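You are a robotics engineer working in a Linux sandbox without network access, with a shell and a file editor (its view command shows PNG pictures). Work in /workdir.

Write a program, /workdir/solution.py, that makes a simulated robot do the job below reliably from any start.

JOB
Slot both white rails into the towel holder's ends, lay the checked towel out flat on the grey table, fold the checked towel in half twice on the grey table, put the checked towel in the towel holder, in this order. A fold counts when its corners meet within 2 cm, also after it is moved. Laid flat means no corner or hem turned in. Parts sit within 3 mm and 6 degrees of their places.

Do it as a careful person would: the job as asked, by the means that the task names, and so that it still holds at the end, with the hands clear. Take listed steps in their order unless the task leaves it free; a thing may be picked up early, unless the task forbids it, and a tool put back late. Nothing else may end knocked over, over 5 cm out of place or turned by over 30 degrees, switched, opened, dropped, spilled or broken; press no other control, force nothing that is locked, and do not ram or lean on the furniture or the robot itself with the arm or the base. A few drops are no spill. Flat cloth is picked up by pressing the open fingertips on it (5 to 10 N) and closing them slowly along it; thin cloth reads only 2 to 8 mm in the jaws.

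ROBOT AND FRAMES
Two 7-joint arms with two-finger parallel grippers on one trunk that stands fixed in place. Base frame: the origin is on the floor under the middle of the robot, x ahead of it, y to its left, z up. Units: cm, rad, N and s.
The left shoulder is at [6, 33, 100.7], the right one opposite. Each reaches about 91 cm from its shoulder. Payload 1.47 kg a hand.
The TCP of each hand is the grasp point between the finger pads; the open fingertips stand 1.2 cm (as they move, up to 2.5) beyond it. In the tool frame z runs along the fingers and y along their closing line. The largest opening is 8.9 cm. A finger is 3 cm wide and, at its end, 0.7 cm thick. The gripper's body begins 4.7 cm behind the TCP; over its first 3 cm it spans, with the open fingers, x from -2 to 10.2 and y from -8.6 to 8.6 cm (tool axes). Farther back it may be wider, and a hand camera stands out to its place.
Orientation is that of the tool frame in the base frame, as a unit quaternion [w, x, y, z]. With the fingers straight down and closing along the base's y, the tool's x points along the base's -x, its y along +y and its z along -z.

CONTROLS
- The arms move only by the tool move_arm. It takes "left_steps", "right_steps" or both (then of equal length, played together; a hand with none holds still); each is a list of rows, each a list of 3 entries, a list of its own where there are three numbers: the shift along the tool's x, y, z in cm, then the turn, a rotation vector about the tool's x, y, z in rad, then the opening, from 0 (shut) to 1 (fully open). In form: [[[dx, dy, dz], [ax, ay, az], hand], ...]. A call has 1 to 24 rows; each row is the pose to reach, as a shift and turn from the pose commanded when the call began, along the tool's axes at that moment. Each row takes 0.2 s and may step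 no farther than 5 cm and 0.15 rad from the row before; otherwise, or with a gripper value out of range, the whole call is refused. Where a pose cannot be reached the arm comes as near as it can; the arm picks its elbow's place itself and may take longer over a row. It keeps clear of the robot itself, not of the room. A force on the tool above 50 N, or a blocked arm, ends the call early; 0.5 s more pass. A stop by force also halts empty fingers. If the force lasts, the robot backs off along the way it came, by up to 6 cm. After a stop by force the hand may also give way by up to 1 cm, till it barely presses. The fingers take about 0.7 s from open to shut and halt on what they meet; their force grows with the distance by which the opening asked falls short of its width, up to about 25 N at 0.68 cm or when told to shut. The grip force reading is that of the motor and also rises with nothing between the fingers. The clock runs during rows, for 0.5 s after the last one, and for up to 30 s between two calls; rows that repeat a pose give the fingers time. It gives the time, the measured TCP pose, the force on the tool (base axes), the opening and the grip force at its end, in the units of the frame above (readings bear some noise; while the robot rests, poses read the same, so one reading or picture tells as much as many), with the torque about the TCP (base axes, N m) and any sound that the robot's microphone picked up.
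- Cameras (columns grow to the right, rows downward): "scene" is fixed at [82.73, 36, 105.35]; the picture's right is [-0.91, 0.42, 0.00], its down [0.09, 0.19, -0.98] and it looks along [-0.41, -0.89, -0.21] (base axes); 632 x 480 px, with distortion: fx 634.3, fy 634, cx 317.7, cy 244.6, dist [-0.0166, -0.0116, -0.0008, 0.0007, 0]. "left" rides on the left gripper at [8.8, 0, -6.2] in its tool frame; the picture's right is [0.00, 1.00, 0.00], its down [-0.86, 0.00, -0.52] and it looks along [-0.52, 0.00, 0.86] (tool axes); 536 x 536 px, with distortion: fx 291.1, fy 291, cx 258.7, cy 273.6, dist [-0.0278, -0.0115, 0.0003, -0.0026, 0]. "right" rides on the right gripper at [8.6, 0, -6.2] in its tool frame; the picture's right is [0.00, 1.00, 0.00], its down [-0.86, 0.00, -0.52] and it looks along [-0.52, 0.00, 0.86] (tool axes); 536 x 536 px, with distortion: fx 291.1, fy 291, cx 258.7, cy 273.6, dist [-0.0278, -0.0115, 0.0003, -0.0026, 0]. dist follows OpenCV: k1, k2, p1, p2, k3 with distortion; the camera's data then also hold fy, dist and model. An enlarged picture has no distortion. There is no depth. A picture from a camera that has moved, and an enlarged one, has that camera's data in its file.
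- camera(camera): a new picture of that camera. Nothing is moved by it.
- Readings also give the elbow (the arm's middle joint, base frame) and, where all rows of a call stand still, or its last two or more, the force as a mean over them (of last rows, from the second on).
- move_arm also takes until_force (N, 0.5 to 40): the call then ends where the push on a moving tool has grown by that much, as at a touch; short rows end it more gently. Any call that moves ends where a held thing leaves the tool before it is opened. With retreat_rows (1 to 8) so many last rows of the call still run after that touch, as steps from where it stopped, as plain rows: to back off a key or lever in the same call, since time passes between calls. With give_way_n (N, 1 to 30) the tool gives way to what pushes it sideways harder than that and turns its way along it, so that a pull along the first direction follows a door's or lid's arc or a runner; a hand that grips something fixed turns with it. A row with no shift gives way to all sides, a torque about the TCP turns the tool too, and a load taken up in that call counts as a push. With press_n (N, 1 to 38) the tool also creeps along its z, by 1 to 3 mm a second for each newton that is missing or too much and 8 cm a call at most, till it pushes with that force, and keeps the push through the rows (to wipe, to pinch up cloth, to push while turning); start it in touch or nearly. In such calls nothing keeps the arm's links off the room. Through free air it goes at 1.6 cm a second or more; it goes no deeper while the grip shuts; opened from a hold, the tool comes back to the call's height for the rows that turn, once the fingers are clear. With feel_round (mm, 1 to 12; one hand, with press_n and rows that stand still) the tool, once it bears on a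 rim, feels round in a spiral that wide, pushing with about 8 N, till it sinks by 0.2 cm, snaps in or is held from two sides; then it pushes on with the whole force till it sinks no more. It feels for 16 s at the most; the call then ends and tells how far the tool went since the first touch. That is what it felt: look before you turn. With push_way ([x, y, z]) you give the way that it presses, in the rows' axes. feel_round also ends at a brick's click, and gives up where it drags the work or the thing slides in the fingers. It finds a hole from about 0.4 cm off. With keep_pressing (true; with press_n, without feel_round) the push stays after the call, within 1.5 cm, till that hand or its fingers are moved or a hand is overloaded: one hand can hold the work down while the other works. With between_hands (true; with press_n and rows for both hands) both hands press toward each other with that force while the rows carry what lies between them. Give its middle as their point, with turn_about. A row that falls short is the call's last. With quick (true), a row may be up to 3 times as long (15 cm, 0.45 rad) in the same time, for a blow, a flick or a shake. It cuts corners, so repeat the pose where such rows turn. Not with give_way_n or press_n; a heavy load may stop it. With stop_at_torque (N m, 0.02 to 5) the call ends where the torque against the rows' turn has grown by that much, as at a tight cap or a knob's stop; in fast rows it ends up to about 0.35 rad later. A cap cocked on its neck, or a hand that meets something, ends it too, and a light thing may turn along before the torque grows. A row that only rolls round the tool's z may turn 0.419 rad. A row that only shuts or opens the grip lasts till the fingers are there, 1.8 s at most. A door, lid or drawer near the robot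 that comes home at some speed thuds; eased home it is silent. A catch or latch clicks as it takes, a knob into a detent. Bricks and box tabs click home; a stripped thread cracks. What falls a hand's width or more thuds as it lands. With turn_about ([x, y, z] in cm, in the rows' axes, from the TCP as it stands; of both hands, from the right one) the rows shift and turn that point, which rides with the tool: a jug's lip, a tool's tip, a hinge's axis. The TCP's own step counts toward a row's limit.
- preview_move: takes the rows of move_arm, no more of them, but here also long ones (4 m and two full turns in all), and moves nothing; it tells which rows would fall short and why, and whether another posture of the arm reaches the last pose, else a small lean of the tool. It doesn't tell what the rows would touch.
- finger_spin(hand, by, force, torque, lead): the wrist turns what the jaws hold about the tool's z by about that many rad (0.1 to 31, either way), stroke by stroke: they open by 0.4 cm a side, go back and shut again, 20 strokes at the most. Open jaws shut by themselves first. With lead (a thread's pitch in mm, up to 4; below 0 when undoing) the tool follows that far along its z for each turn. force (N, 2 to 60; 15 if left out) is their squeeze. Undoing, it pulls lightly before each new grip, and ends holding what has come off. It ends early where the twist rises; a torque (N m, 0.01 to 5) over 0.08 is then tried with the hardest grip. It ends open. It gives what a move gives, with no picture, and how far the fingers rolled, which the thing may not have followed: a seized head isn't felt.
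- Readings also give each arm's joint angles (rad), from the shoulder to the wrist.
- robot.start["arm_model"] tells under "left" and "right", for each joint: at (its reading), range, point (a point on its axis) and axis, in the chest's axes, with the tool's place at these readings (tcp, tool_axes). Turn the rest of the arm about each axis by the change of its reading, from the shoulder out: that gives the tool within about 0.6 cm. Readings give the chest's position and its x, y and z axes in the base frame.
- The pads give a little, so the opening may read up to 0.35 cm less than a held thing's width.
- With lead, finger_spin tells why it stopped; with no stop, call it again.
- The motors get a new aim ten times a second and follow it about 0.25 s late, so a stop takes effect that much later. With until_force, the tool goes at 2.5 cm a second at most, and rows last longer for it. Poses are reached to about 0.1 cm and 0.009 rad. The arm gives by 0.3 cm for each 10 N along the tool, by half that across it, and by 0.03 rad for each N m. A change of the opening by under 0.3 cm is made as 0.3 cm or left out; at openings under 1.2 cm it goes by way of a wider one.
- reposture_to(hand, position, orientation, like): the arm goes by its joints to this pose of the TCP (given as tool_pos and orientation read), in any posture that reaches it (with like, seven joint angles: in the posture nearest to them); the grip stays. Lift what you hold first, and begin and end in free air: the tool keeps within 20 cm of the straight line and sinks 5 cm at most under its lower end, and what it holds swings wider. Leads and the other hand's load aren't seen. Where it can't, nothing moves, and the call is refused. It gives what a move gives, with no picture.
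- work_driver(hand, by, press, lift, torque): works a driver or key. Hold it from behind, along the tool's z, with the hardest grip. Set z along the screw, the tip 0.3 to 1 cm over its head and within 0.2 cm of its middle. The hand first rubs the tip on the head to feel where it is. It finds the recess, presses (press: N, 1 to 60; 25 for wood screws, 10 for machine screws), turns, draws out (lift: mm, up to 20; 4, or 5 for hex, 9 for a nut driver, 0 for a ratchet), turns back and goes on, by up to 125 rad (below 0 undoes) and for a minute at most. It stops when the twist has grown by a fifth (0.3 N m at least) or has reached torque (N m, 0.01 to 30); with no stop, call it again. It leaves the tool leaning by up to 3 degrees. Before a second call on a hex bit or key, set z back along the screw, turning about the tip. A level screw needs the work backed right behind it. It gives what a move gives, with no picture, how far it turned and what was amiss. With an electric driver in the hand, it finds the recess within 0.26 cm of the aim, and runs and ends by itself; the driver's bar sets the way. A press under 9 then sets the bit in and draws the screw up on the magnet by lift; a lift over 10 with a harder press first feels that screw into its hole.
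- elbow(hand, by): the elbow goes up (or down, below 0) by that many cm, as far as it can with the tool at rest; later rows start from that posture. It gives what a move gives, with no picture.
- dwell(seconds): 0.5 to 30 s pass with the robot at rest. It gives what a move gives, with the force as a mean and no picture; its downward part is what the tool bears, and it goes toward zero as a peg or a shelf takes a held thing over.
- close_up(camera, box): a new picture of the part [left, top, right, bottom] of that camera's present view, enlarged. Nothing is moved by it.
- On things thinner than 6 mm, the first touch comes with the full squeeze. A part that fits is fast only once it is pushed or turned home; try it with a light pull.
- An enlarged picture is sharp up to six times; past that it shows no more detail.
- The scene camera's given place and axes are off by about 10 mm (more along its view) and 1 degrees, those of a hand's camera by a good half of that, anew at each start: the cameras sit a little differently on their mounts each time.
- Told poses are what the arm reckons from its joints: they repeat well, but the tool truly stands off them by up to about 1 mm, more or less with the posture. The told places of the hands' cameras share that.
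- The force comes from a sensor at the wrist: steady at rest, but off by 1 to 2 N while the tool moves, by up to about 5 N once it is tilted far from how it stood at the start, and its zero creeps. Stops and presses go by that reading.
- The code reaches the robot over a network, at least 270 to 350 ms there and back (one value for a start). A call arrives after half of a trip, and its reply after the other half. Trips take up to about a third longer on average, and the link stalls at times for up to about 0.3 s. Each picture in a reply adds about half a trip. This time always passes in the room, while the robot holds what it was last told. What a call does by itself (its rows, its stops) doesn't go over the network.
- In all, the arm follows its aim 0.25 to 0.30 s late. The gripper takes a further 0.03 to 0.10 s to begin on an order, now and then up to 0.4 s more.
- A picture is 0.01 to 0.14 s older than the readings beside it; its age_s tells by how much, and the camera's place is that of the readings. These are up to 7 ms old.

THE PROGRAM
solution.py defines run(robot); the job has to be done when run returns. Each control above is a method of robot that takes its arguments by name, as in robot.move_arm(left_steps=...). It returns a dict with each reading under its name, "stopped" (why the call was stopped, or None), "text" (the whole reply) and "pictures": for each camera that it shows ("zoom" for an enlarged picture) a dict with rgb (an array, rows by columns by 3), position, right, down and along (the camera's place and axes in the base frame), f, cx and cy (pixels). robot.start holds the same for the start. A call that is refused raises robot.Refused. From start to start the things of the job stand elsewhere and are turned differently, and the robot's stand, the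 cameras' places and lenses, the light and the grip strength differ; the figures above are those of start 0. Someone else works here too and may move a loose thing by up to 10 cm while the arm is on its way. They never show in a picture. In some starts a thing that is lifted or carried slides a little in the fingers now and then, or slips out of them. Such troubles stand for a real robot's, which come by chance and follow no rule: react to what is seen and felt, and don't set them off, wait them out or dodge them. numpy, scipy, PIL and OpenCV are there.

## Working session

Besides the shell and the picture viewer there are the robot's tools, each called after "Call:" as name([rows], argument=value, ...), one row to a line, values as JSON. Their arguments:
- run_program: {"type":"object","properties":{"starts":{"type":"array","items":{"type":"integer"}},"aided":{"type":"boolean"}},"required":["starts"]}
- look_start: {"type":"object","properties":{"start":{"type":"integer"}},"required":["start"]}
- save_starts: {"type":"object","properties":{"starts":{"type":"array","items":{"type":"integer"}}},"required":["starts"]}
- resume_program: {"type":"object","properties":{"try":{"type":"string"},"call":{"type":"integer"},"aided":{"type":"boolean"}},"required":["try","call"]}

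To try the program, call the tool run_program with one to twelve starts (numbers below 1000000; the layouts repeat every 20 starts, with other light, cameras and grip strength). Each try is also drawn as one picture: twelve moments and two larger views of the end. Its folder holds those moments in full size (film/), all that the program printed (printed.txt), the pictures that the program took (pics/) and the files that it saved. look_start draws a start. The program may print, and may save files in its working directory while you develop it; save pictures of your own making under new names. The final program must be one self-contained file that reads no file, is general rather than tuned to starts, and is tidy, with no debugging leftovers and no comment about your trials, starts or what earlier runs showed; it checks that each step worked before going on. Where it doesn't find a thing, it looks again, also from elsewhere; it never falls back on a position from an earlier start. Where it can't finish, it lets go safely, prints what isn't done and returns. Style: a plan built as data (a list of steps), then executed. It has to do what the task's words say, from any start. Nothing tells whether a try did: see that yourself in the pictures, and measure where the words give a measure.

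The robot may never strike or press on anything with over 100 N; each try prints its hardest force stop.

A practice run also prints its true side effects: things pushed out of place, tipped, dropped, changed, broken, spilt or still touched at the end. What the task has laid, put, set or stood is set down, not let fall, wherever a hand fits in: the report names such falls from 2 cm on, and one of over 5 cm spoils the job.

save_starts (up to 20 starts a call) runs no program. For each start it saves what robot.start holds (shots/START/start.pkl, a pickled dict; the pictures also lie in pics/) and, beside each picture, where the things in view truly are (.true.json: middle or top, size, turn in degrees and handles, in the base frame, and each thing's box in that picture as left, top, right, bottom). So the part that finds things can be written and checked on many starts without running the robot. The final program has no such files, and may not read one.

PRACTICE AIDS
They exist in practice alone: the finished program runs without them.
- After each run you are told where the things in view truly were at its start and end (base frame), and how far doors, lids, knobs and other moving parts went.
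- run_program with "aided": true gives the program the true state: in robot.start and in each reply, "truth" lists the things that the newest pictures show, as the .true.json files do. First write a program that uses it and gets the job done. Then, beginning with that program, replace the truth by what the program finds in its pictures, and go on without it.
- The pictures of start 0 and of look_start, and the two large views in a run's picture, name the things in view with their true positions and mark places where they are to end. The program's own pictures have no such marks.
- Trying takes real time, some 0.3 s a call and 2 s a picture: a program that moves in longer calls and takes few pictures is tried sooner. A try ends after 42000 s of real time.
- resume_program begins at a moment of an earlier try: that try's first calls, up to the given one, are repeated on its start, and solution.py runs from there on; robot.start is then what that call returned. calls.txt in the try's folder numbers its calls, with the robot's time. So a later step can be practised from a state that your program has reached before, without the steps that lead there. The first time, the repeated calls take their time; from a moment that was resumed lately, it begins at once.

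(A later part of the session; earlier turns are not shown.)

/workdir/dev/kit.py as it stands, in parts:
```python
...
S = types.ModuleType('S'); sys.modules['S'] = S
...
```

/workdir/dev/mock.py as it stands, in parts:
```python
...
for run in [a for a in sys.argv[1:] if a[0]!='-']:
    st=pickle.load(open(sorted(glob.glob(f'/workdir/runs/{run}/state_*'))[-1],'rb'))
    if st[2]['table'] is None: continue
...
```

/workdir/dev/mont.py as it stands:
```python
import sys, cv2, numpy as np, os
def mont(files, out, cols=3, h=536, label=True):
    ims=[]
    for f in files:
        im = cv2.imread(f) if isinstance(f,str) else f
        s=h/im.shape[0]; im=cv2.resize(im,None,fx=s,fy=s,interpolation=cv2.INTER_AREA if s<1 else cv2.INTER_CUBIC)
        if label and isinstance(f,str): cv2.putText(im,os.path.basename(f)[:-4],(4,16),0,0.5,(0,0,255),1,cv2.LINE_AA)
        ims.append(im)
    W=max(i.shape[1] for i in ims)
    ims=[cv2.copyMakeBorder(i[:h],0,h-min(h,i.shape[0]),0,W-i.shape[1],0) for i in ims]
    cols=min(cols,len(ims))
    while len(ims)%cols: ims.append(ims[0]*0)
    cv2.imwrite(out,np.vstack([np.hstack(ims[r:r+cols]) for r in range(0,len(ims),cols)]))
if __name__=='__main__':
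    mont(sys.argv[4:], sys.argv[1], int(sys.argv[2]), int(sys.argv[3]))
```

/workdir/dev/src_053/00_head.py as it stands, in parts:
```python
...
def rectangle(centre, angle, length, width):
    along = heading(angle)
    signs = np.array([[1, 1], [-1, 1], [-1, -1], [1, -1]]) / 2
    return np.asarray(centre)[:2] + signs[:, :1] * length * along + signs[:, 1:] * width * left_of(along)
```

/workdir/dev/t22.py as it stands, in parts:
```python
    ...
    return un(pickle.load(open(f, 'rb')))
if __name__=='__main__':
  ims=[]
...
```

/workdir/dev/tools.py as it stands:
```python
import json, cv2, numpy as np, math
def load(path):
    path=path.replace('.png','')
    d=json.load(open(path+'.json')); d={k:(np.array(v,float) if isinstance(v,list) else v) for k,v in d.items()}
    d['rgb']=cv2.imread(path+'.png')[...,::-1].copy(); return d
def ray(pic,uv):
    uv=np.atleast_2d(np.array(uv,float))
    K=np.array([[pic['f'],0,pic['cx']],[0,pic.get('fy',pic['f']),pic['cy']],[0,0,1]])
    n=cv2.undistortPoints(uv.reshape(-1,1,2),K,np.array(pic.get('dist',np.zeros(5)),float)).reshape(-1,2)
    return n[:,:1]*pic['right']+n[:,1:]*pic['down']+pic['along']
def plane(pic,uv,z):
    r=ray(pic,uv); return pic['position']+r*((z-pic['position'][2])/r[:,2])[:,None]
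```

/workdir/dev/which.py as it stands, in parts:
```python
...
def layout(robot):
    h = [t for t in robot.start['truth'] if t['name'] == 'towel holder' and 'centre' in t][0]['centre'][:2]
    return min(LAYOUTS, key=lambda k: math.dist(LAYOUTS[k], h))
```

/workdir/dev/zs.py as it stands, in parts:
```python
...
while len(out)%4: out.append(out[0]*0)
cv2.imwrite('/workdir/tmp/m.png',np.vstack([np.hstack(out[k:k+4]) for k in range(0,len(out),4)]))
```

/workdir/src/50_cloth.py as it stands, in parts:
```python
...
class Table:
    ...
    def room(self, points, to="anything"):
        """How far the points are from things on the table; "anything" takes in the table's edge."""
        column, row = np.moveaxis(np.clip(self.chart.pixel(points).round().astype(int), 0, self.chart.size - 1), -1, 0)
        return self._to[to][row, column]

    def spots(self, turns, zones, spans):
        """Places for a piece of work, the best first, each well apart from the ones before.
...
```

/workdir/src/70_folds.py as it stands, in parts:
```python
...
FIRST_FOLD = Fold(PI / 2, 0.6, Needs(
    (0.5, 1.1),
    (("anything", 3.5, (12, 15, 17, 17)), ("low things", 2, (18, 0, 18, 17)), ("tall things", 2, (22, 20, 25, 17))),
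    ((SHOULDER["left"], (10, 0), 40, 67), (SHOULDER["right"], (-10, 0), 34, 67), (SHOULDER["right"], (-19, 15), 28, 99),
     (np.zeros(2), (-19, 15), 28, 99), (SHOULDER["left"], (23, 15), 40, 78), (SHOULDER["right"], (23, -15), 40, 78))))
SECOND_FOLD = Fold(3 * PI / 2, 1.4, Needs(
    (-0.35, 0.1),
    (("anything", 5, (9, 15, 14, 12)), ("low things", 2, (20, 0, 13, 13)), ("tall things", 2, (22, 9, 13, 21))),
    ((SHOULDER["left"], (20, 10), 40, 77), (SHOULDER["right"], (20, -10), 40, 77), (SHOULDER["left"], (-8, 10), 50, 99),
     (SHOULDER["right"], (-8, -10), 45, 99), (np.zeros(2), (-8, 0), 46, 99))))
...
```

```bash
cd /workdir && cat dev/kit.py; cat > dev/maps.py <<'E'
"""top maps with lane/landing/gate: python3 maps.py layout..."""
from kit import *
import math, json
S.log=lambda *a:None
RUNS="059_start200 059_start201 059_start202 059_start203 056_start164 057_start185 059_start206 059_start207 059_start208 059_start209 057_start190 059_start211 057_start192 059_start213 059_start214 057_start195 056_start177 053_start158 057_start199".split()
def un(o):
    if isinstance(o,list): return [un(b) for b in o]
    if isinstance(o,dict) and '_class' in o:
        x=object.__new__(getattr(S,o['_class'])); x.__dict__.update({k:un(v) for k,v in o.items() if k!='_class'}); return x
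    return o
def load(k):
    run=[r for r in RUNS if int(r.split('start')[1])%20==k][0]
    st=pickle.load(open(sorted(glob.glob(f'/workdir/runs/{run}/state_*'))[-1],'rb'))
    return run,un(st[1]['holder']),un(st[2]['table'])
def px(p): p=np.asarray(p); return np.int32(np.stack([(50-p[...,1])*3,(105-p[...,0])*3],-1))
def base(k,table,holder):
    g=np.moveaxis(np.indices((300,400)),0,-1); pts=np.stack([105-g[...,0]/3,50-g[...,1]/3],-1)
    im=np.full((300,400,3),255,np.uint8)
    im[table.room(pts)<0]=(200,200,200); im[table.room(pts,'tall things')<0]=(120,120,220)
    for f in glob.glob(f'/workdir/shots/{k}/pics/*.true.json'):
        for t in json.load(open(f))['things']:
            if t['name']=='laundry tub': cv2.polylines(im,[px(S.rectangle(t['centre'],math.radians(t['yaw']),*t['size'][:2]))],True,(0,0,160),1)
    cv2.polylines(im,[px(S.rectangle(holder.centre,holder.angle,34,23))],True,(0,80,160),2)
    cv2.putText(im,str(k),(5,20),0,.7,(0,0,0),2)
    return im
def poly(im,p,c): cv2.polylines(im,[px(p)],True,c,1)
if __name__=='__main__':
    ims=[]
    for k in map(int,sys.argv[1:]):
        run,holder,table=load(k); im=base(k,table,holder)
        lane=next(table.spots(*S.LANE)); poly(im,S.rectangle(lane.centre,lane.angle,47.5,33.3),(0,160,0))
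        l=next(table.spots(*S.FIRST_FOLD.landing)); poly(im,S.rectangle(l.centre,l.angle,23.6,33.3),(255,0,0))
        l=next(table.spots(*S.SECOND_FOLD.landing)); poly(im,S.rectangle(l.centre,l.angle,16.6,23.6),(255,0,255))
        ims.append(im)
    while len(ims)%3: ims.append(ims[0]*0)
    cv2.imwrite('/workdir/tmp/m.png',np.vstack([np.hstack(ims[i:i+3]) for i in range(0,len(ims),3)]))
E
cd dev && python3 maps.py 13 7 3 8 1 9 0 17 6 2>&1 | tail -3; python3 maps.py 13 7 3 8 1 9 0 2 6
```

```text
import os, sys, glob, json, pickle, importlib.util, types, time
sys.path.insert(0, '/workdir/dev')
import numpy as np, cv2
from tools import load
from mont import mont
from lay import things
S = types.ModuleType('S'); sys.modules['S'] = S
exec(compile(''.join(open(f).read() for f in sorted(glob.glob('/workdir/src/*.py'))), 'src', 'exec'), S.__dict__)
def sdir(s): return f'/workdir/runs/023_start{s}' if s < 9 else f'/workdir/runs/024_start{s}'
def views(d, mount=None, cam='right'):
    mount = np.zeros(6) if mount is None else mount
    return [S.View(load(f), mount) for f in sorted(glob.glob(d + f'/pics/*_{cam}.png')) if '/000_' not in f]
np.set_printoptions(precision=2, suppress=True, linewidth=170)
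def _r(a): return round(float(a), 2) if isinstance(a, float) else [_r(b) for b in a] if isinstance(a, (list, tuple)) else a
S.log = lambda *a: print(*map(_r, a)); S.dump = lambda *a: None
def undump(f):
    def un(o):
        if isinstance(o, list): return [un(b) for b in o]
        if isinstance(o, dict) and '_class' in o:
            x = object.__new__(getattr(S, o.pop('_class'))); x.__dict__.update(o); return x
        return o
    return un(pickle.load(open(f, 'rb')))
```

View /workdir/tmp/m.png

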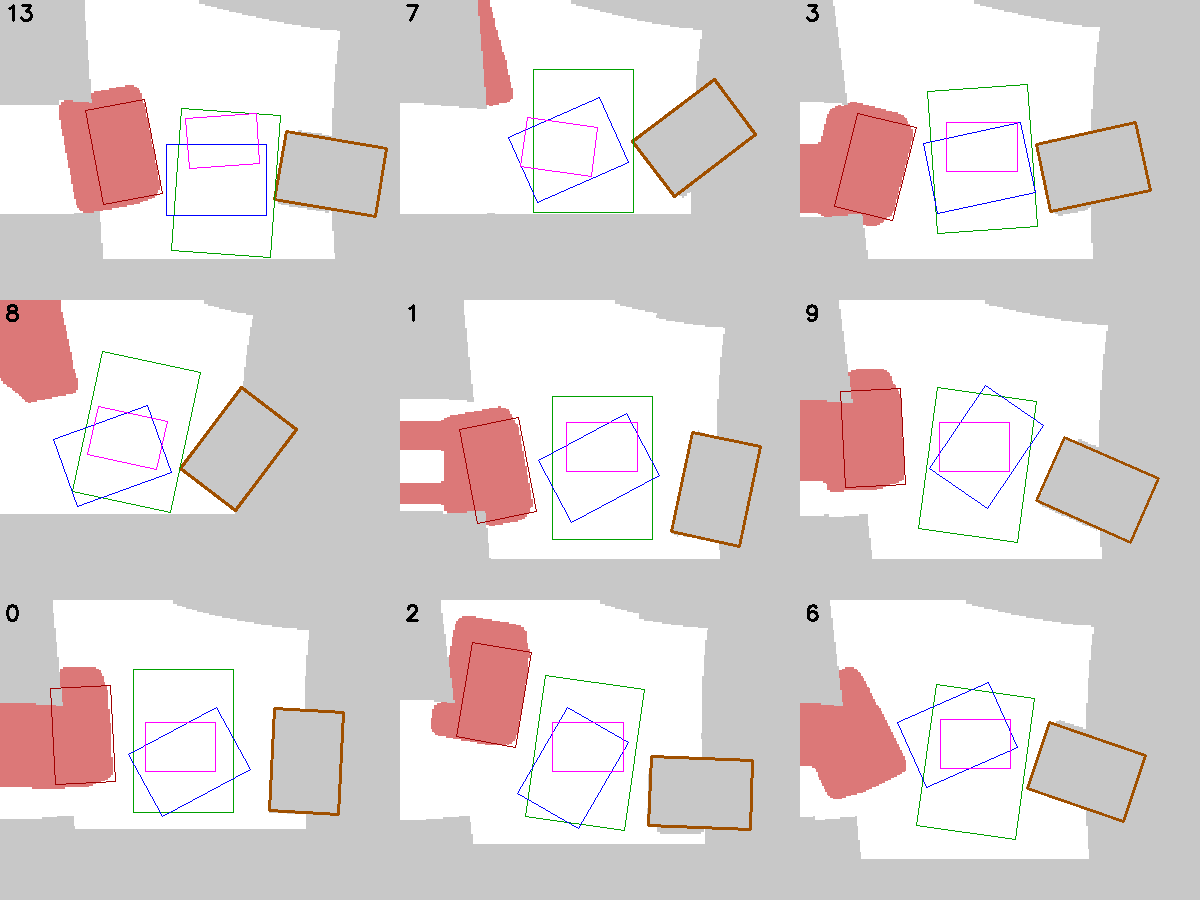

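```bash
cd /workdir && for r in 207; do echo == $r; cut -c1-170 runs/059_start$r/log.txt | sed -n '/STEP lay the towel flat 455/,$p' | head -30; done; for r in 208 201 203; do echo == $r; grep -B9 -E "TROUBLE Slipped" runs/059_start$r/log.txt | cut -c1-200 | grep -v TRUTH; done
```

```text
== 207
STEP lay the towel flat 455.2
cloth [ 46.74 -10.06] 1036.39 [0.2, 0.3, 1.1, 1.2]
   TRUTH [[-11.6, -15.2, 0.4], [-12.5, 14.8, 0.3], [11.9, 16.5, 0.4], [12.2, -16.2, 0.1]] [ 50.25 -10.02] 0.66 77.4 pairs [23.9 24.4 30.  32.7 39.5 39.6]
flat? [32.67 31.3  33.08 31.31] 1.16 [0.4, 0.35, 1.16, 0.11] [ 62.63 -26.03  62.21   6.64  30.92   6.19  31.33 -26.89]
hem? [62.02  6.68] 0.24 0.09 26.4 32.94
relay [62.45 -9.92] 0.02 {'left': 1.7, 'right': 1.7} -11.33
pinch [['left', array([58.14,  4.74, 74.19]), 0.33, 6.4, array([ 0.01, -0.01])], ['right', array([ 58.78, -24.93,  74.2 ]), 0.27, 8.1, array([0.01, 0.  ])]]
  moved 481.9 [['left', array([53.  ,  4.68, 85.51]), 0.12], ['right', array([ 53.5 , -24.76,  85.61]), 0.27]]
  moved 485.6 [['left', array([ 48.09,   3.45, 122.03]), 0.12], ['right', array([ 47.94, -25.77, 122.05]), 0.27]]
  moved 496.1 [['left', array([ 25.01,   3.55, 119.03]), 0.12], ['right', array([ 25.02, -25.8 , 118.99]), 0.27]]
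  moved 513.2 [['right', array([ 63.53, -25.78,  76.49]), 0.27]]
cloth [ 50.78 -15.32] 1111.91 [0.4, 0.6, 1.2, 2.6]
   TRUTH [[-17.4, -17.8, -7.1], [-17.1, 15.2, -9.8], [21.1, 15.4, 0.2], [13.3, -13.0, 0.1]] [ 49.47 -16.15] 0.71 77.8 pairs [31.9 39.5 33.1 29.5 51.4 42.6]
flat? [37.91 32.7  37.49 26.3 ] 1.25 [0.47, 0.66, 0.15, 0.56] [ 70.36  -0.42  32.45  -0.67  33.06 -33.37  69.96 -26.71]
hem? [70.34 -0.62] 0.37 0.51 28.2 28.51
hem? [ 69.6  -26.92] 1.22 0.24 27.0 26.54
TROUBLE Trouble("the towel's far hem does not lie open")
== 208
taut 51.26 [-1.2 -3.3  0. ] [ 0.9  3.6 -0.3]
  moved 222.6 [['left', array([ 69.3 ,  29.2 , 104.06]), 0.32], ['right', array([ 58.87, -20.16, 104.09]), 0.16]]
  moved 226.2 [['left', array([46.71, 33.81, 84.91]), 0.32], ['right', array([ 36.41, -15.45,  84.96]), 0.16]]
  moved 228.5 [['left', array([47.48, 31.92, 85.04]), 0.32], ['right', array([38.17, -1.83, 75.96]), 0.16]]
flaps [[array([ 2.2, 10.9]), 0.29], [array([ -9.1, -11.3]), 1.93], [array([-11.6, -17.7]), 2.12]]
grip right 0.89 [55.86 18.24] 3.76 3.14
pinch [['right', array([55.94, 18.26, 74.2 ]), 0.4, 6.8, array([0.01, 0.01])]]
  moved 253.9 [['left', array([ 57.55,  16.87, 105.97]), 0.32], ['right', array([ 52.74,  -5.27, 105.53]), 0.16]]
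TROUBLE Slipped('stopped in row 6 (right hand): the held thing left the tool; the commanded pose is now the measured one')
--
tail [48.7   5.93] 2.63 26.14
grip right 5.95 [53.55  8.44] 2.26 3.14
pinch [['right', array([53.64,  8.61, 74.35]), 0.84, 8.1, array([0., 0.])]]
tail [48.71  2.67] 2.11 28.43
grip right 8.83 [51.88  7.07] 2.75 3.54
pinch [['right', array([51.98,  7.11, 74.24]), 0.48, 6.3, array([ 0.01, -0.  ])]]
STEP take it by a hem 375.1
TROUBLE Slipped('stopped in row 4 (right hand): the held thing left the tool; the commanded pose is now the measured one')
--
  moved 490.2 [['left', array([ 60.52,  31.02, 105.98]), 0.32], ['right', array([ 49.7 , -19.66, 106.04]), 0.44]]
taut 51.83 [-1.2 -2.   0.2] [ 0.7  2.9 -0.2]
  moved 493.5 [['left', array([ 69.44,  29.64, 104.04]), 0.32], ['right', array([ 58.9 , -20.25, 104.06]), 0.44]]
  moved 498.0 [['left', array([46.84, 34.55, 85.06]), 0.32], ['right', array([ 36.28, -15.35,  84.98]), 0.44]]
  moved 500.3 [['left', array([47.41, 31.91, 85.01]), 0.32], ['right', array([38.24, -1.86, 76.05]), 0.44]]
flaps [[array([ -5.8, -12.3]), 1.7], [array([-2.6, 14.6]), 2.2], [array([-17.5, -18.2]), 3.7], [array([-19.6, -12.6]), 4.84]]
grip right 4.71 [52.61 22.03] 3.83 3.14
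pinch [['right', array([52.69, 22.09, 74.23]), 0.24, 7.8, array([0.02, 0.02])]]
TROUBLE Slipped('stopped in row 16 (left hand): the held thing left the tool; the commanded pose is now the measured one')
== 201
STEP take the opposite corner 147.3
  moved 152.8 [['left', array([ 33.56, -24.84, 131.53]), 0.25]]
  moved 161.9 [['left', array([ 34.13, -31.91, 131.24]), 0.25]]
  moved 167.1 [['left', array([ 51.86,   2.8 , 102.06]), 0.25]]
tail [ 30.66 -27.  ] 2.2 36.54
grip right 4.75 [ 33.2  -22.13] 2.87 3.51
pinch [['right', array([ 33.33, -22.15,  74.16]), 0.25, 7.1, array([0.  , 0.01])]]
STEP take it by a hem 185.9
TROUBLE Slipped('stopped in row 12 (right hand): the held thing left the tool; the commanded pose is now the measured one')
== 203
  moved 192.2 [['left', array([ 44.13,  14.65, 106.04]), 0.25], ['right', array([ 47.83, -37.02, 106.  ]), 0.15]]
taut 51.8 [ 0.3 -3.6 -0.2] [-0.8  3.1 -0.2]
  moved 194.7 [['left', array([ 53.15,  15.8 , 103.93]), 0.25], ['right', array([ 56.69, -35.11, 104.01]), 0.15]]
  moved 198.3 [['left', array([30.28, 14.21, 84.99]), 0.25], ['right', array([ 33.81, -36.56,  84.98]), 0.15]]
  moved 201.0 [['left', array([31.4 , 11.9 , 84.98]), 0.25], ['right', array([ 31.71, -23.05,  76.1 ]), 0.15]]
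flaps [[array([2.6, 6.7]), 0.31], [array([ 2.7, -5.4]), 0.4]]
grip right 0.93 [44.24 -2.33] 3.85 3.14
pinch [['right', array([44.32, -2.27, 74.2 ]), 0.45, 6.2, array([0.  , 0.01])]]
TROUBLE Slipped('stopped in row 3 (right hand): the held thing left the tool; the commanded pose is now the measured one')
```

```bash
cd /workdir && for r in 203 206 201 209; do echo == $r; cut -c1-150 runs/059_start$r/log.txt | grep -E "STEP|flat\?|relay|smooth|hem\?|TROUBLE|^pinch.*left.*right" | sed -n '/lay the towel flat/,$p' | head -34; done; cat dev/t12.py | head -30
```

```text
== 203
STEP lay the towel flat 398.4
flat? [36.39 32.25 35.12 33.62] 0.93 [0.34, 0.69, 0.03, 0.77] [ 62.35   5.02  25.98   3.86  28.05 -28.32  63.18 -28.59]
hem? [62.02  5.26] 0.29 0.14 26.4 34.11
relay [ 62.79 -11.33] 0.03 {'left': 1.7, 'right': 1.7} -10.51
pinch [['left', array([58.53,  3.17, 74.17]), 0.53, 6.6, array([ 0.01, -0.01])], ['right', array([ 59.35, -26.14,  74.14]), 0.25, 7.8, array([0.01, 0.
flat? [45.2  33.28 45.33 33.38] 1.1 [0.36, 0.17, 0.8, 0.6] [ 68.29   6.83  23.24   3.19  25.97 -29.98  71.16 -26.42]
smooth [70.56 -9.84] 0.07 27.72
flat? [46.15 33.41 46.43 33.21] 1.27 [0.23, 0.18, 0.8, 0.61] [ 72.9    7.06  26.89   3.4   29.75 -29.89  76.02 -26.  ]
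smooth [75.42 -9.42] 0.08 27.75
flat? [46.26 33.45 46.48 33.27] 1.1 [0.23, 0.24, 0.84, 0.56] [ 76.65   7.42  30.57   3.3   33.75 -30.    80.03 -25.68]
hem? [ 80.81 -24.99] 0.32 0.42 26.85 33.15
relay [78.06 -8.62] 0.14 {'left': 1.7, 'right': 1.7} 0.95
flat? [43.66 33.41 43.66 33.67] 1.1 [0.37, 0.16, 0.96, 0.57] [ 74.23   7.08  30.74   3.28  33.56 -30.02  77.07 -26.47]
hem? [74.06  7.27] 0.39 0.06 26.4 33.82
relay [75.63 -9.26] 0.09 {'left': 1.7, 'right': 1.7} -0.51
pinch [['left', array([70.38,  5.05, 74.32]), 0.75, 6.5, array([ 0.01, -0.  ])], ['right', array([ 73.06, -24.4 ,  74.16]), 0.55, 7.8, array([0.01, 0.
flat? [45.89 34.61 41.61 30.1 ] 2.08 [2.08, 1.11, 1.04, 0.09] [ 77.52   2.19  31.69   4.62  33.05 -29.97  74.6  -27.77]
hem? [78.65 -0.44] 0.44 1.08 28.05 28.73
TROUBLE Trouble("the towel's far hem does not lie open")
== 206
STEP lay the towel flat 286.3
flat? [35.28 33.35 35.52 33.32] 0.91 [0.39, 0.35, 0.03, 0.65] [ 65.12   4.74  30.37  10.88  25.32 -22.08  60.31 -28.23]
hem? [64.99  4.88] 0.4 0.15 26.7 33.15
relay [ 62.78 -11.57] -0.14 {'left': 1.7, 'right': 1.7} -8.42
pinch [['left', array([60.96,  3.65, 74.17]), 0.64, 6.5, array([ 0.01, -0.  ])], ['right', array([ 56.91, -25.76,  74.19]), 0.24, 6.7, array([0.01, 0.
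flat? [44.83 33.5  45.54 33.01] 1.56 [0.94, 0.51, 0.46, 0.19] [ 70.67   5.69  26.39  12.67  21.84 -20.52  66.9  -27.1 ]
smooth [ 69.53 -10.56] -0.12 28.42
flat? [45.25 33.54 46.65 33.04] 1.56 [0.67, 0.49, 0.58, 0.32] [ 75.5    4.95  31.    13.12  25.56 -19.98  71.54 -27.85]
smooth [ 74.39 -11.4 ] -0.14 28.25
flat? [45.41 33.5  46.74 33.13] 1.42 [0.64, 0.46, 0.57, 0.33] [ 79.64   4.46  34.98  12.68  29.49 -20.36  75.53 -28.41]
hem? [ 76.26 -28.27] 0.63 0.45 27.15 33.9
relay [ 77.33 -11.71] -0.08 {'left': 1.7, 'right': 1.7} 3.98
flat? [40.13 33.25 41.76 33.38] 0.78 [0.08, 0.31, 0.78, 0.63] [ 74.17   4.73  34.89  12.93  27.95 -19.58  68.81 -28.22]
hem? [74.32  4.79] 0.41 0.14 27.15 33.21
relay [ 71.55 -11.58] -0.16 {'left': 1.7, 'right': 1.7} -0.31
pinch [['left', array([70.  ,  3.63, 74.14]), 0.4, 6.8, array([ 0.01, -0.  ])], ['right', array([ 65.31, -25.66,  74.06]), 0.24, 7.6, array([0.01, 0. 
flat? [44.82 33.64 46.58 33.16] 0.76 [0.65, 0.51, 0.58, 0.76] [ 72.5    5.56  28.73  15.17  22.12 -17.81  67.74 -27.25]
smooth [ 69.84 -10.68] -0.15 28.01
flat? [46.99 33.47 47.34 33.  ] 0.56 [0.56, 0.49, 0.53, 0.39] [ 76.65   5.06  30.32  12.93  25.35 -20.17  72.1  -27.62]
STEP pinch its middle 555.5
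pinch [['left', array([53.41,  7.08, 74.13]), 0.4, 7.5, array([ 0.01, -0.  ])], ['right', array([ 49.04, -22.14,  74.1 ]), 0.28, 6.9, array([ 0.01, -0
STEP fold it in half 578.7
STEP see that the first fold meets 604.9
STEP pinch its new middle 612.3
STEP fold it in half again 639.9
STEP look at the holder again 664.1
STEP see that the second fold meets 668.0
STEP take up the folded towel 676.8
STEP lay it in the holder 688.8
STEP see that it lies folded in the holder 711.7
STEP take the hands clear 716.0
== 201
STEP lay the towel flat 413.5
flat? [33.59 30.39 35.95 28.39] 1.18 [1.18, 0.26, 0.37, 0.56] [ 62.66  -3.87  29.13  -1.86  27.64 -32.21  63.59 -32.24]
hem? [ 63.58 -31.98] 0.41 0.14 26.55 29.01
hem? [62.37 -4.42] 1.06 0.11 26.55 27.69
TROUBLE Trouble("the towel's far hem does not lie open")
STEP take the towel by a corner 427.6
STEP take the opposite corner 447.7
TROUBLE Trouble('the towel does not hang from a corner')
== 209
STEP lay the towel flat 320.6
flat? [26.88 21.16 33.73 28.31] 15.6 [1.79, 1.47, 1.78, 15.6] [ 26.53   5.48  19.49 -20.46  38.99 -28.68  54.53   1.26]
hem? [ 42.34 -26.29] 1.26 0.85 16.95 33.46
TROUBLE Trouble("the towel's far hem does not lie open")
STEP take the towel by a corner 334.4
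STEP take the opposite corner 360.9
STEP take it by a hem 394.0
STEP lay it down by that hem 438.4
STEP lay the towel flat 461.9
flat? [26.51 26.79 37.06 28.35] 5.46 [5.46, 0.98, 0.6, 1.62] [ 49.26   5.09  22.76   4.84  19.7  -21.78  56.75 -22.25]
hem? [ 55.58 -21.46] 0.31 0.59 22.95 25.09
hem? [52.19 -0.77] 0.93 0.52 22.65 21.01
TROUBLE Trouble("the towel's far hem does not lie open")
STEP take the towel by a corner 475.3
STEP take the opposite corner 495.7
STEP take it by a hem 530.7
STEP lay it down by that hem 575.5
STEP lay the towel flat 598.8
flat? [27.98 18.63 29.43 34.47] 3.6 [1.61, 0.43, 2.6, 1.29] [ 57.47 -20.75  44.12   3.84  25.71   6.68  23.05 -22.63]
hem? [43.96  5.48] 0.54 0.32 24.0 29.59
hem? [ 56.   -21.94] 0.78 0.5 10.5 29.2
TROUBLE Trouble("the towel's far hem does not lie open")
from t11 import *
import sys
ims=[]
for r in sys.argv[1:]:
    r,_,sel=r.partition(':')
    fs=sorted(glob.glob(f'/workdir/runs/{r}/dump_*_cloth.pkl'))
    if sel: fs=[fs[int(k)] for k in sel.split(',')]
    for f in fs:
        v,near=undump(f)
        try: im=draw(S.Cloth(v,near),27)[::-1,::-1].copy()
        except Exception as e: print(f,e); continue
        cv2.putText(im,r[4:]+' '+os.path.basename(f)[5:7],(4,16),0,.55,(0,0,255),1); ims.append(im)
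mont(ims,'/workdir/tmp/m.png',6,320)
```

```bash
cd /workdir/dev && for r in 203 206 209 201; do ls ../runs/059_start$r/ | grep -c cloth; done; python3 t12.py 059_start203:-7,-6,-5,-4,-3,-2 059_start206:3,4,5,6,7,8 059_start209:2,3,6,7,10,11 059_start201:-4,-3 2>&1 | tail -3
```

```text
14
25
15
10
```

View /workdir/tmp/m.png

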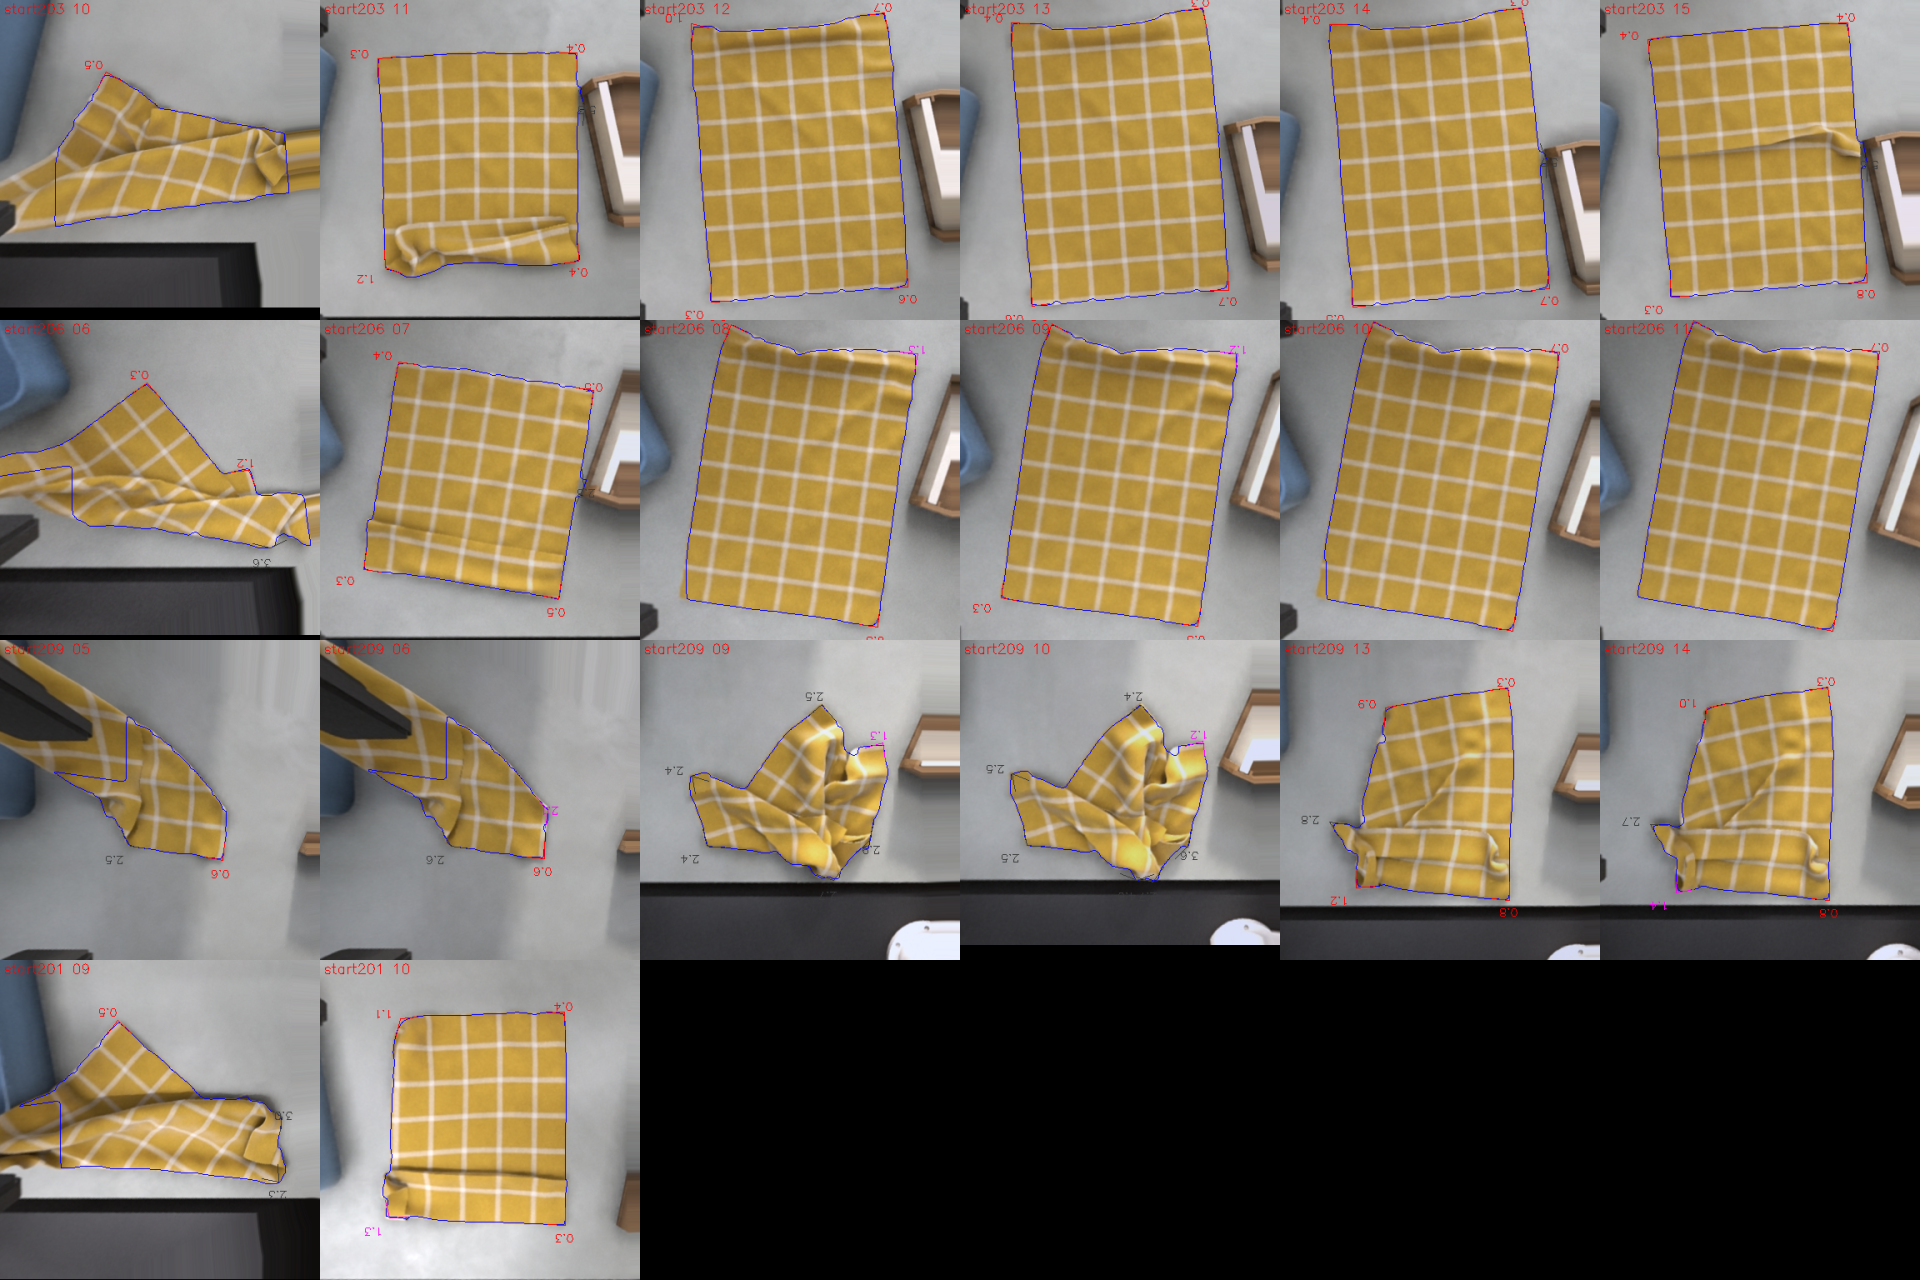

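```bash
cd /workdir && cut -c1-170 runs/059_start204/log.txt | grep -v guess | head -50; ls runs/059_start204/pics/*.png | tail -5; grep -B3 -A12 "TROUBLE" runs/059_start202/log.txt | cut -c1-170 | grep -v guess | head -60; grep inspect runs/059_start202/log.txt | cut -c1-100
```

```text
VARIANT 4 {'edge': 'closed', 'aside': -2.7, 'gap': 4.8, 'stow_lean': 0.3}
STEP take the hands aside 0.0
STEP calibrate the camera 5.6
  spotted 0.82 1.4
  spotted 0.76 1.4
calibrated [ 0.   -0.   -0.    0.02  0.5   0.06] [0.98, 0.96, 0.88] [ 43.12 -46.51  74.  ] -16.06
STEP find the rails 25.1
  spotted 0.81 1.4
  spotted 0.77 1.4
inspect 0.98 [ 43.1  -46.52  74.  ] [] [array([ 0.01, -3.64,  2.9 ]), array([-0.01,  3.64,  2.9 ])]
STEP slot the first rail 34.0
near [1.0, 0.96, 0.96] [-0.03 -0.03 -0.  ] [ 0.02 -0.02  0.  ]
held [0.74, 1.0] [-0.18 -0.02 -0.3 ] [-0.   -3.03  0.  ] [0.02 0.02 0.04]
held [0.72, 0.95] [ 0.03 -0.04  0.  ] [-0.    0.32 -0.  ] [ 0.02 -0.04  0.06]
in 0.0 [-0.02  0.04 -0.03] [ 0.2  0.5 -1.2] [-0.1, 0.04, -0.01]
home [-0.01 -0.02 -0.01] [0.2 0.5 0.3]
  end -1 1.0 0.7872259 0.38962722 0.83 [-0.01 -0.06  0.  ] 0.23
  spotted 0.79 1.4
inspect 0.79 [ 43.07 -46.51  74.  ] [-1] [array([-0.  ,  3.64,  2.9 ])]
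STEP slot the second rail 79.6
near [0.96, 0.57] [-0.05  0.01 -0.  ] [ 0.07 -0.01  0.  ]
TROUBLE Slipped('stopped in row 6 (right hand): the held thing left the tool; the commanded pose is now the measured one')
STEP find the rails 120.9
  end -1 1.0 0.8263292 0.39538813 0.84 [-0.01 -0.05  0.  ] 0.21
  spotted 0.7 4.2
inspect 0.79 [ 43.09 -46.53  74.  ] [-1] [array([0.44, 6.63, 2.9 ])]
STEP slot the first rail 124.8
STEP slot the second rail 124.8
TROUBLE Trouble("the rail lay too near the holder's wall")
STEP find the rails 166.3
  end -1 1.0 0.8148394 0.3944303 0.84 [-0.02 -0.05  0.  ] 0.23
  spotted 0.76 4.2
inspect 0.79 [ 43.09 -46.5   74.  ] [-1] [array([1.03, 3.68, 2.9 ])]
STEP slot the first rail 170.2
STEP slot the second rail 170.2
near [1.0, 0.65] [-0.04  0.06  0.02] [-0.04 -0.01  0.  ]
TROUBLE Slipped('stopped in row 15 (right hand): the held thing left the tool; the commanded pose is now the measured one')
STEP find the rails 237.3
  end -1 1.0 0.7976799 0.39057454 0.84 [-0.04 -0.04  0.  ] 0.22
inspect 0.79 [ 43.11 -46.49  74.  ] [-1] []
STEP slot the first rail 241.2
STEP slot the second rail 241.2
TROUBLE Trouble('no loose rail is in sight')
STEP find the rails 251.7
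  end -1 1.0 0.7965144 0.39161947 0.84 [-0.03 -0.06  0.  ] 0.23
inspect 0.79 [ 43.08 -46.52  74.  ] [-1] []
STEP slot the first rail 255.6
STEP slot the second rail 255.6
TROUBLE Trouble('no loose rail is in sight')
STEP find the rails 266.2
runs/059_start204/pics/130_right.png
runs/059_start204/pics/138_right.png
runs/059_start204/pics/146_right.png
runs/059_start204/pics/154_right.png
runs/059_start204/pics/162_right.png
near [1.0, 0.68] [-0.    0.02  0.  ] [ 0.1  -0.03  0.  ]
held [0.73, 0.07] [-0.15 -0.09 -2.61] [-0.   -0.23 -0.  ] [ 0.32  0.96 -0.01]
TROUBLE Trouble('the rail and its slot could not be made out')
STEP find the rails 128.5
  end 1 0.93 0.5045093 0.3992697 0.88 [ 0.   -0.01  0.  ] -0.09
  spotted 0.78 1.4
inspect 0.83 [ 40.85 -49.73  74.  ] [1] [array([-0.41, -3.51,  2.9 ])]
STEP slot the first rail 130.8
STEP slot the second rail 130.8
near [1.0, 0.83] [-0. -0.  0.] [0.06 0.03 0.  ]
held [0.89, 0.99] [-0.09 -0.11  0.02] [-0.    0.03  0.  ] [0.09 0.07 0.05]
in 0.0 [-0.08  0.08 -0.03] [-0.3 -0.5 -0.7] [0.02, -0.08, -0.02]
home [ 0.05 -0.09  0.05] [-0.8  0.3  0.1]
  end 1 0.96 0.503369 0.39499846 0.95 [0.01 0.04 0.  ] -0.06
--
cloth [ 36.92 -45.27] 381.22 [1.9, 2.4, 2.8, 3.1]
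folded [29.93 10.19 30.71 16.79] 4.08 [33.27, 17.77] [ 47.69 -58.92  39.63 -30.1   29.62 -28.21  30.9  -58.89]
   TRUTH [[-4.9, -10.7, 3.0], [-4.9, -12.0, 3.8], [4.0, 12.5, 0.1], [5.9, 10.0, 0.7]] [ 34.83 -43.05] 0.24 81.6 pairs [23.5 26.3  1.5  3.2 25.  24.7]
TROUBLE Trouble("the towel's corners do not meet")
inspect 0.96 [ 44.38 -49.89  74.  ] [] [array([ 0.17, -3.64,  2.9 ]), array([-0.17,  3.64,  2.9 ])]
inspect 0.79 [ 44.39 -49.92  74.  ] [1] [array([-0.18,  3.64,  2.9 ])]
inspect 0.83 [ 40.85 -49.73  74.  ] [1] [array([-0.41, -3.51,  2.9 ])]
inspect 0.62 [ 40.88 -49.76  74.  ] [1, -1] []
inspect 0.75 [ 40.68 -50.22  74.  ] [1, -1] []
```

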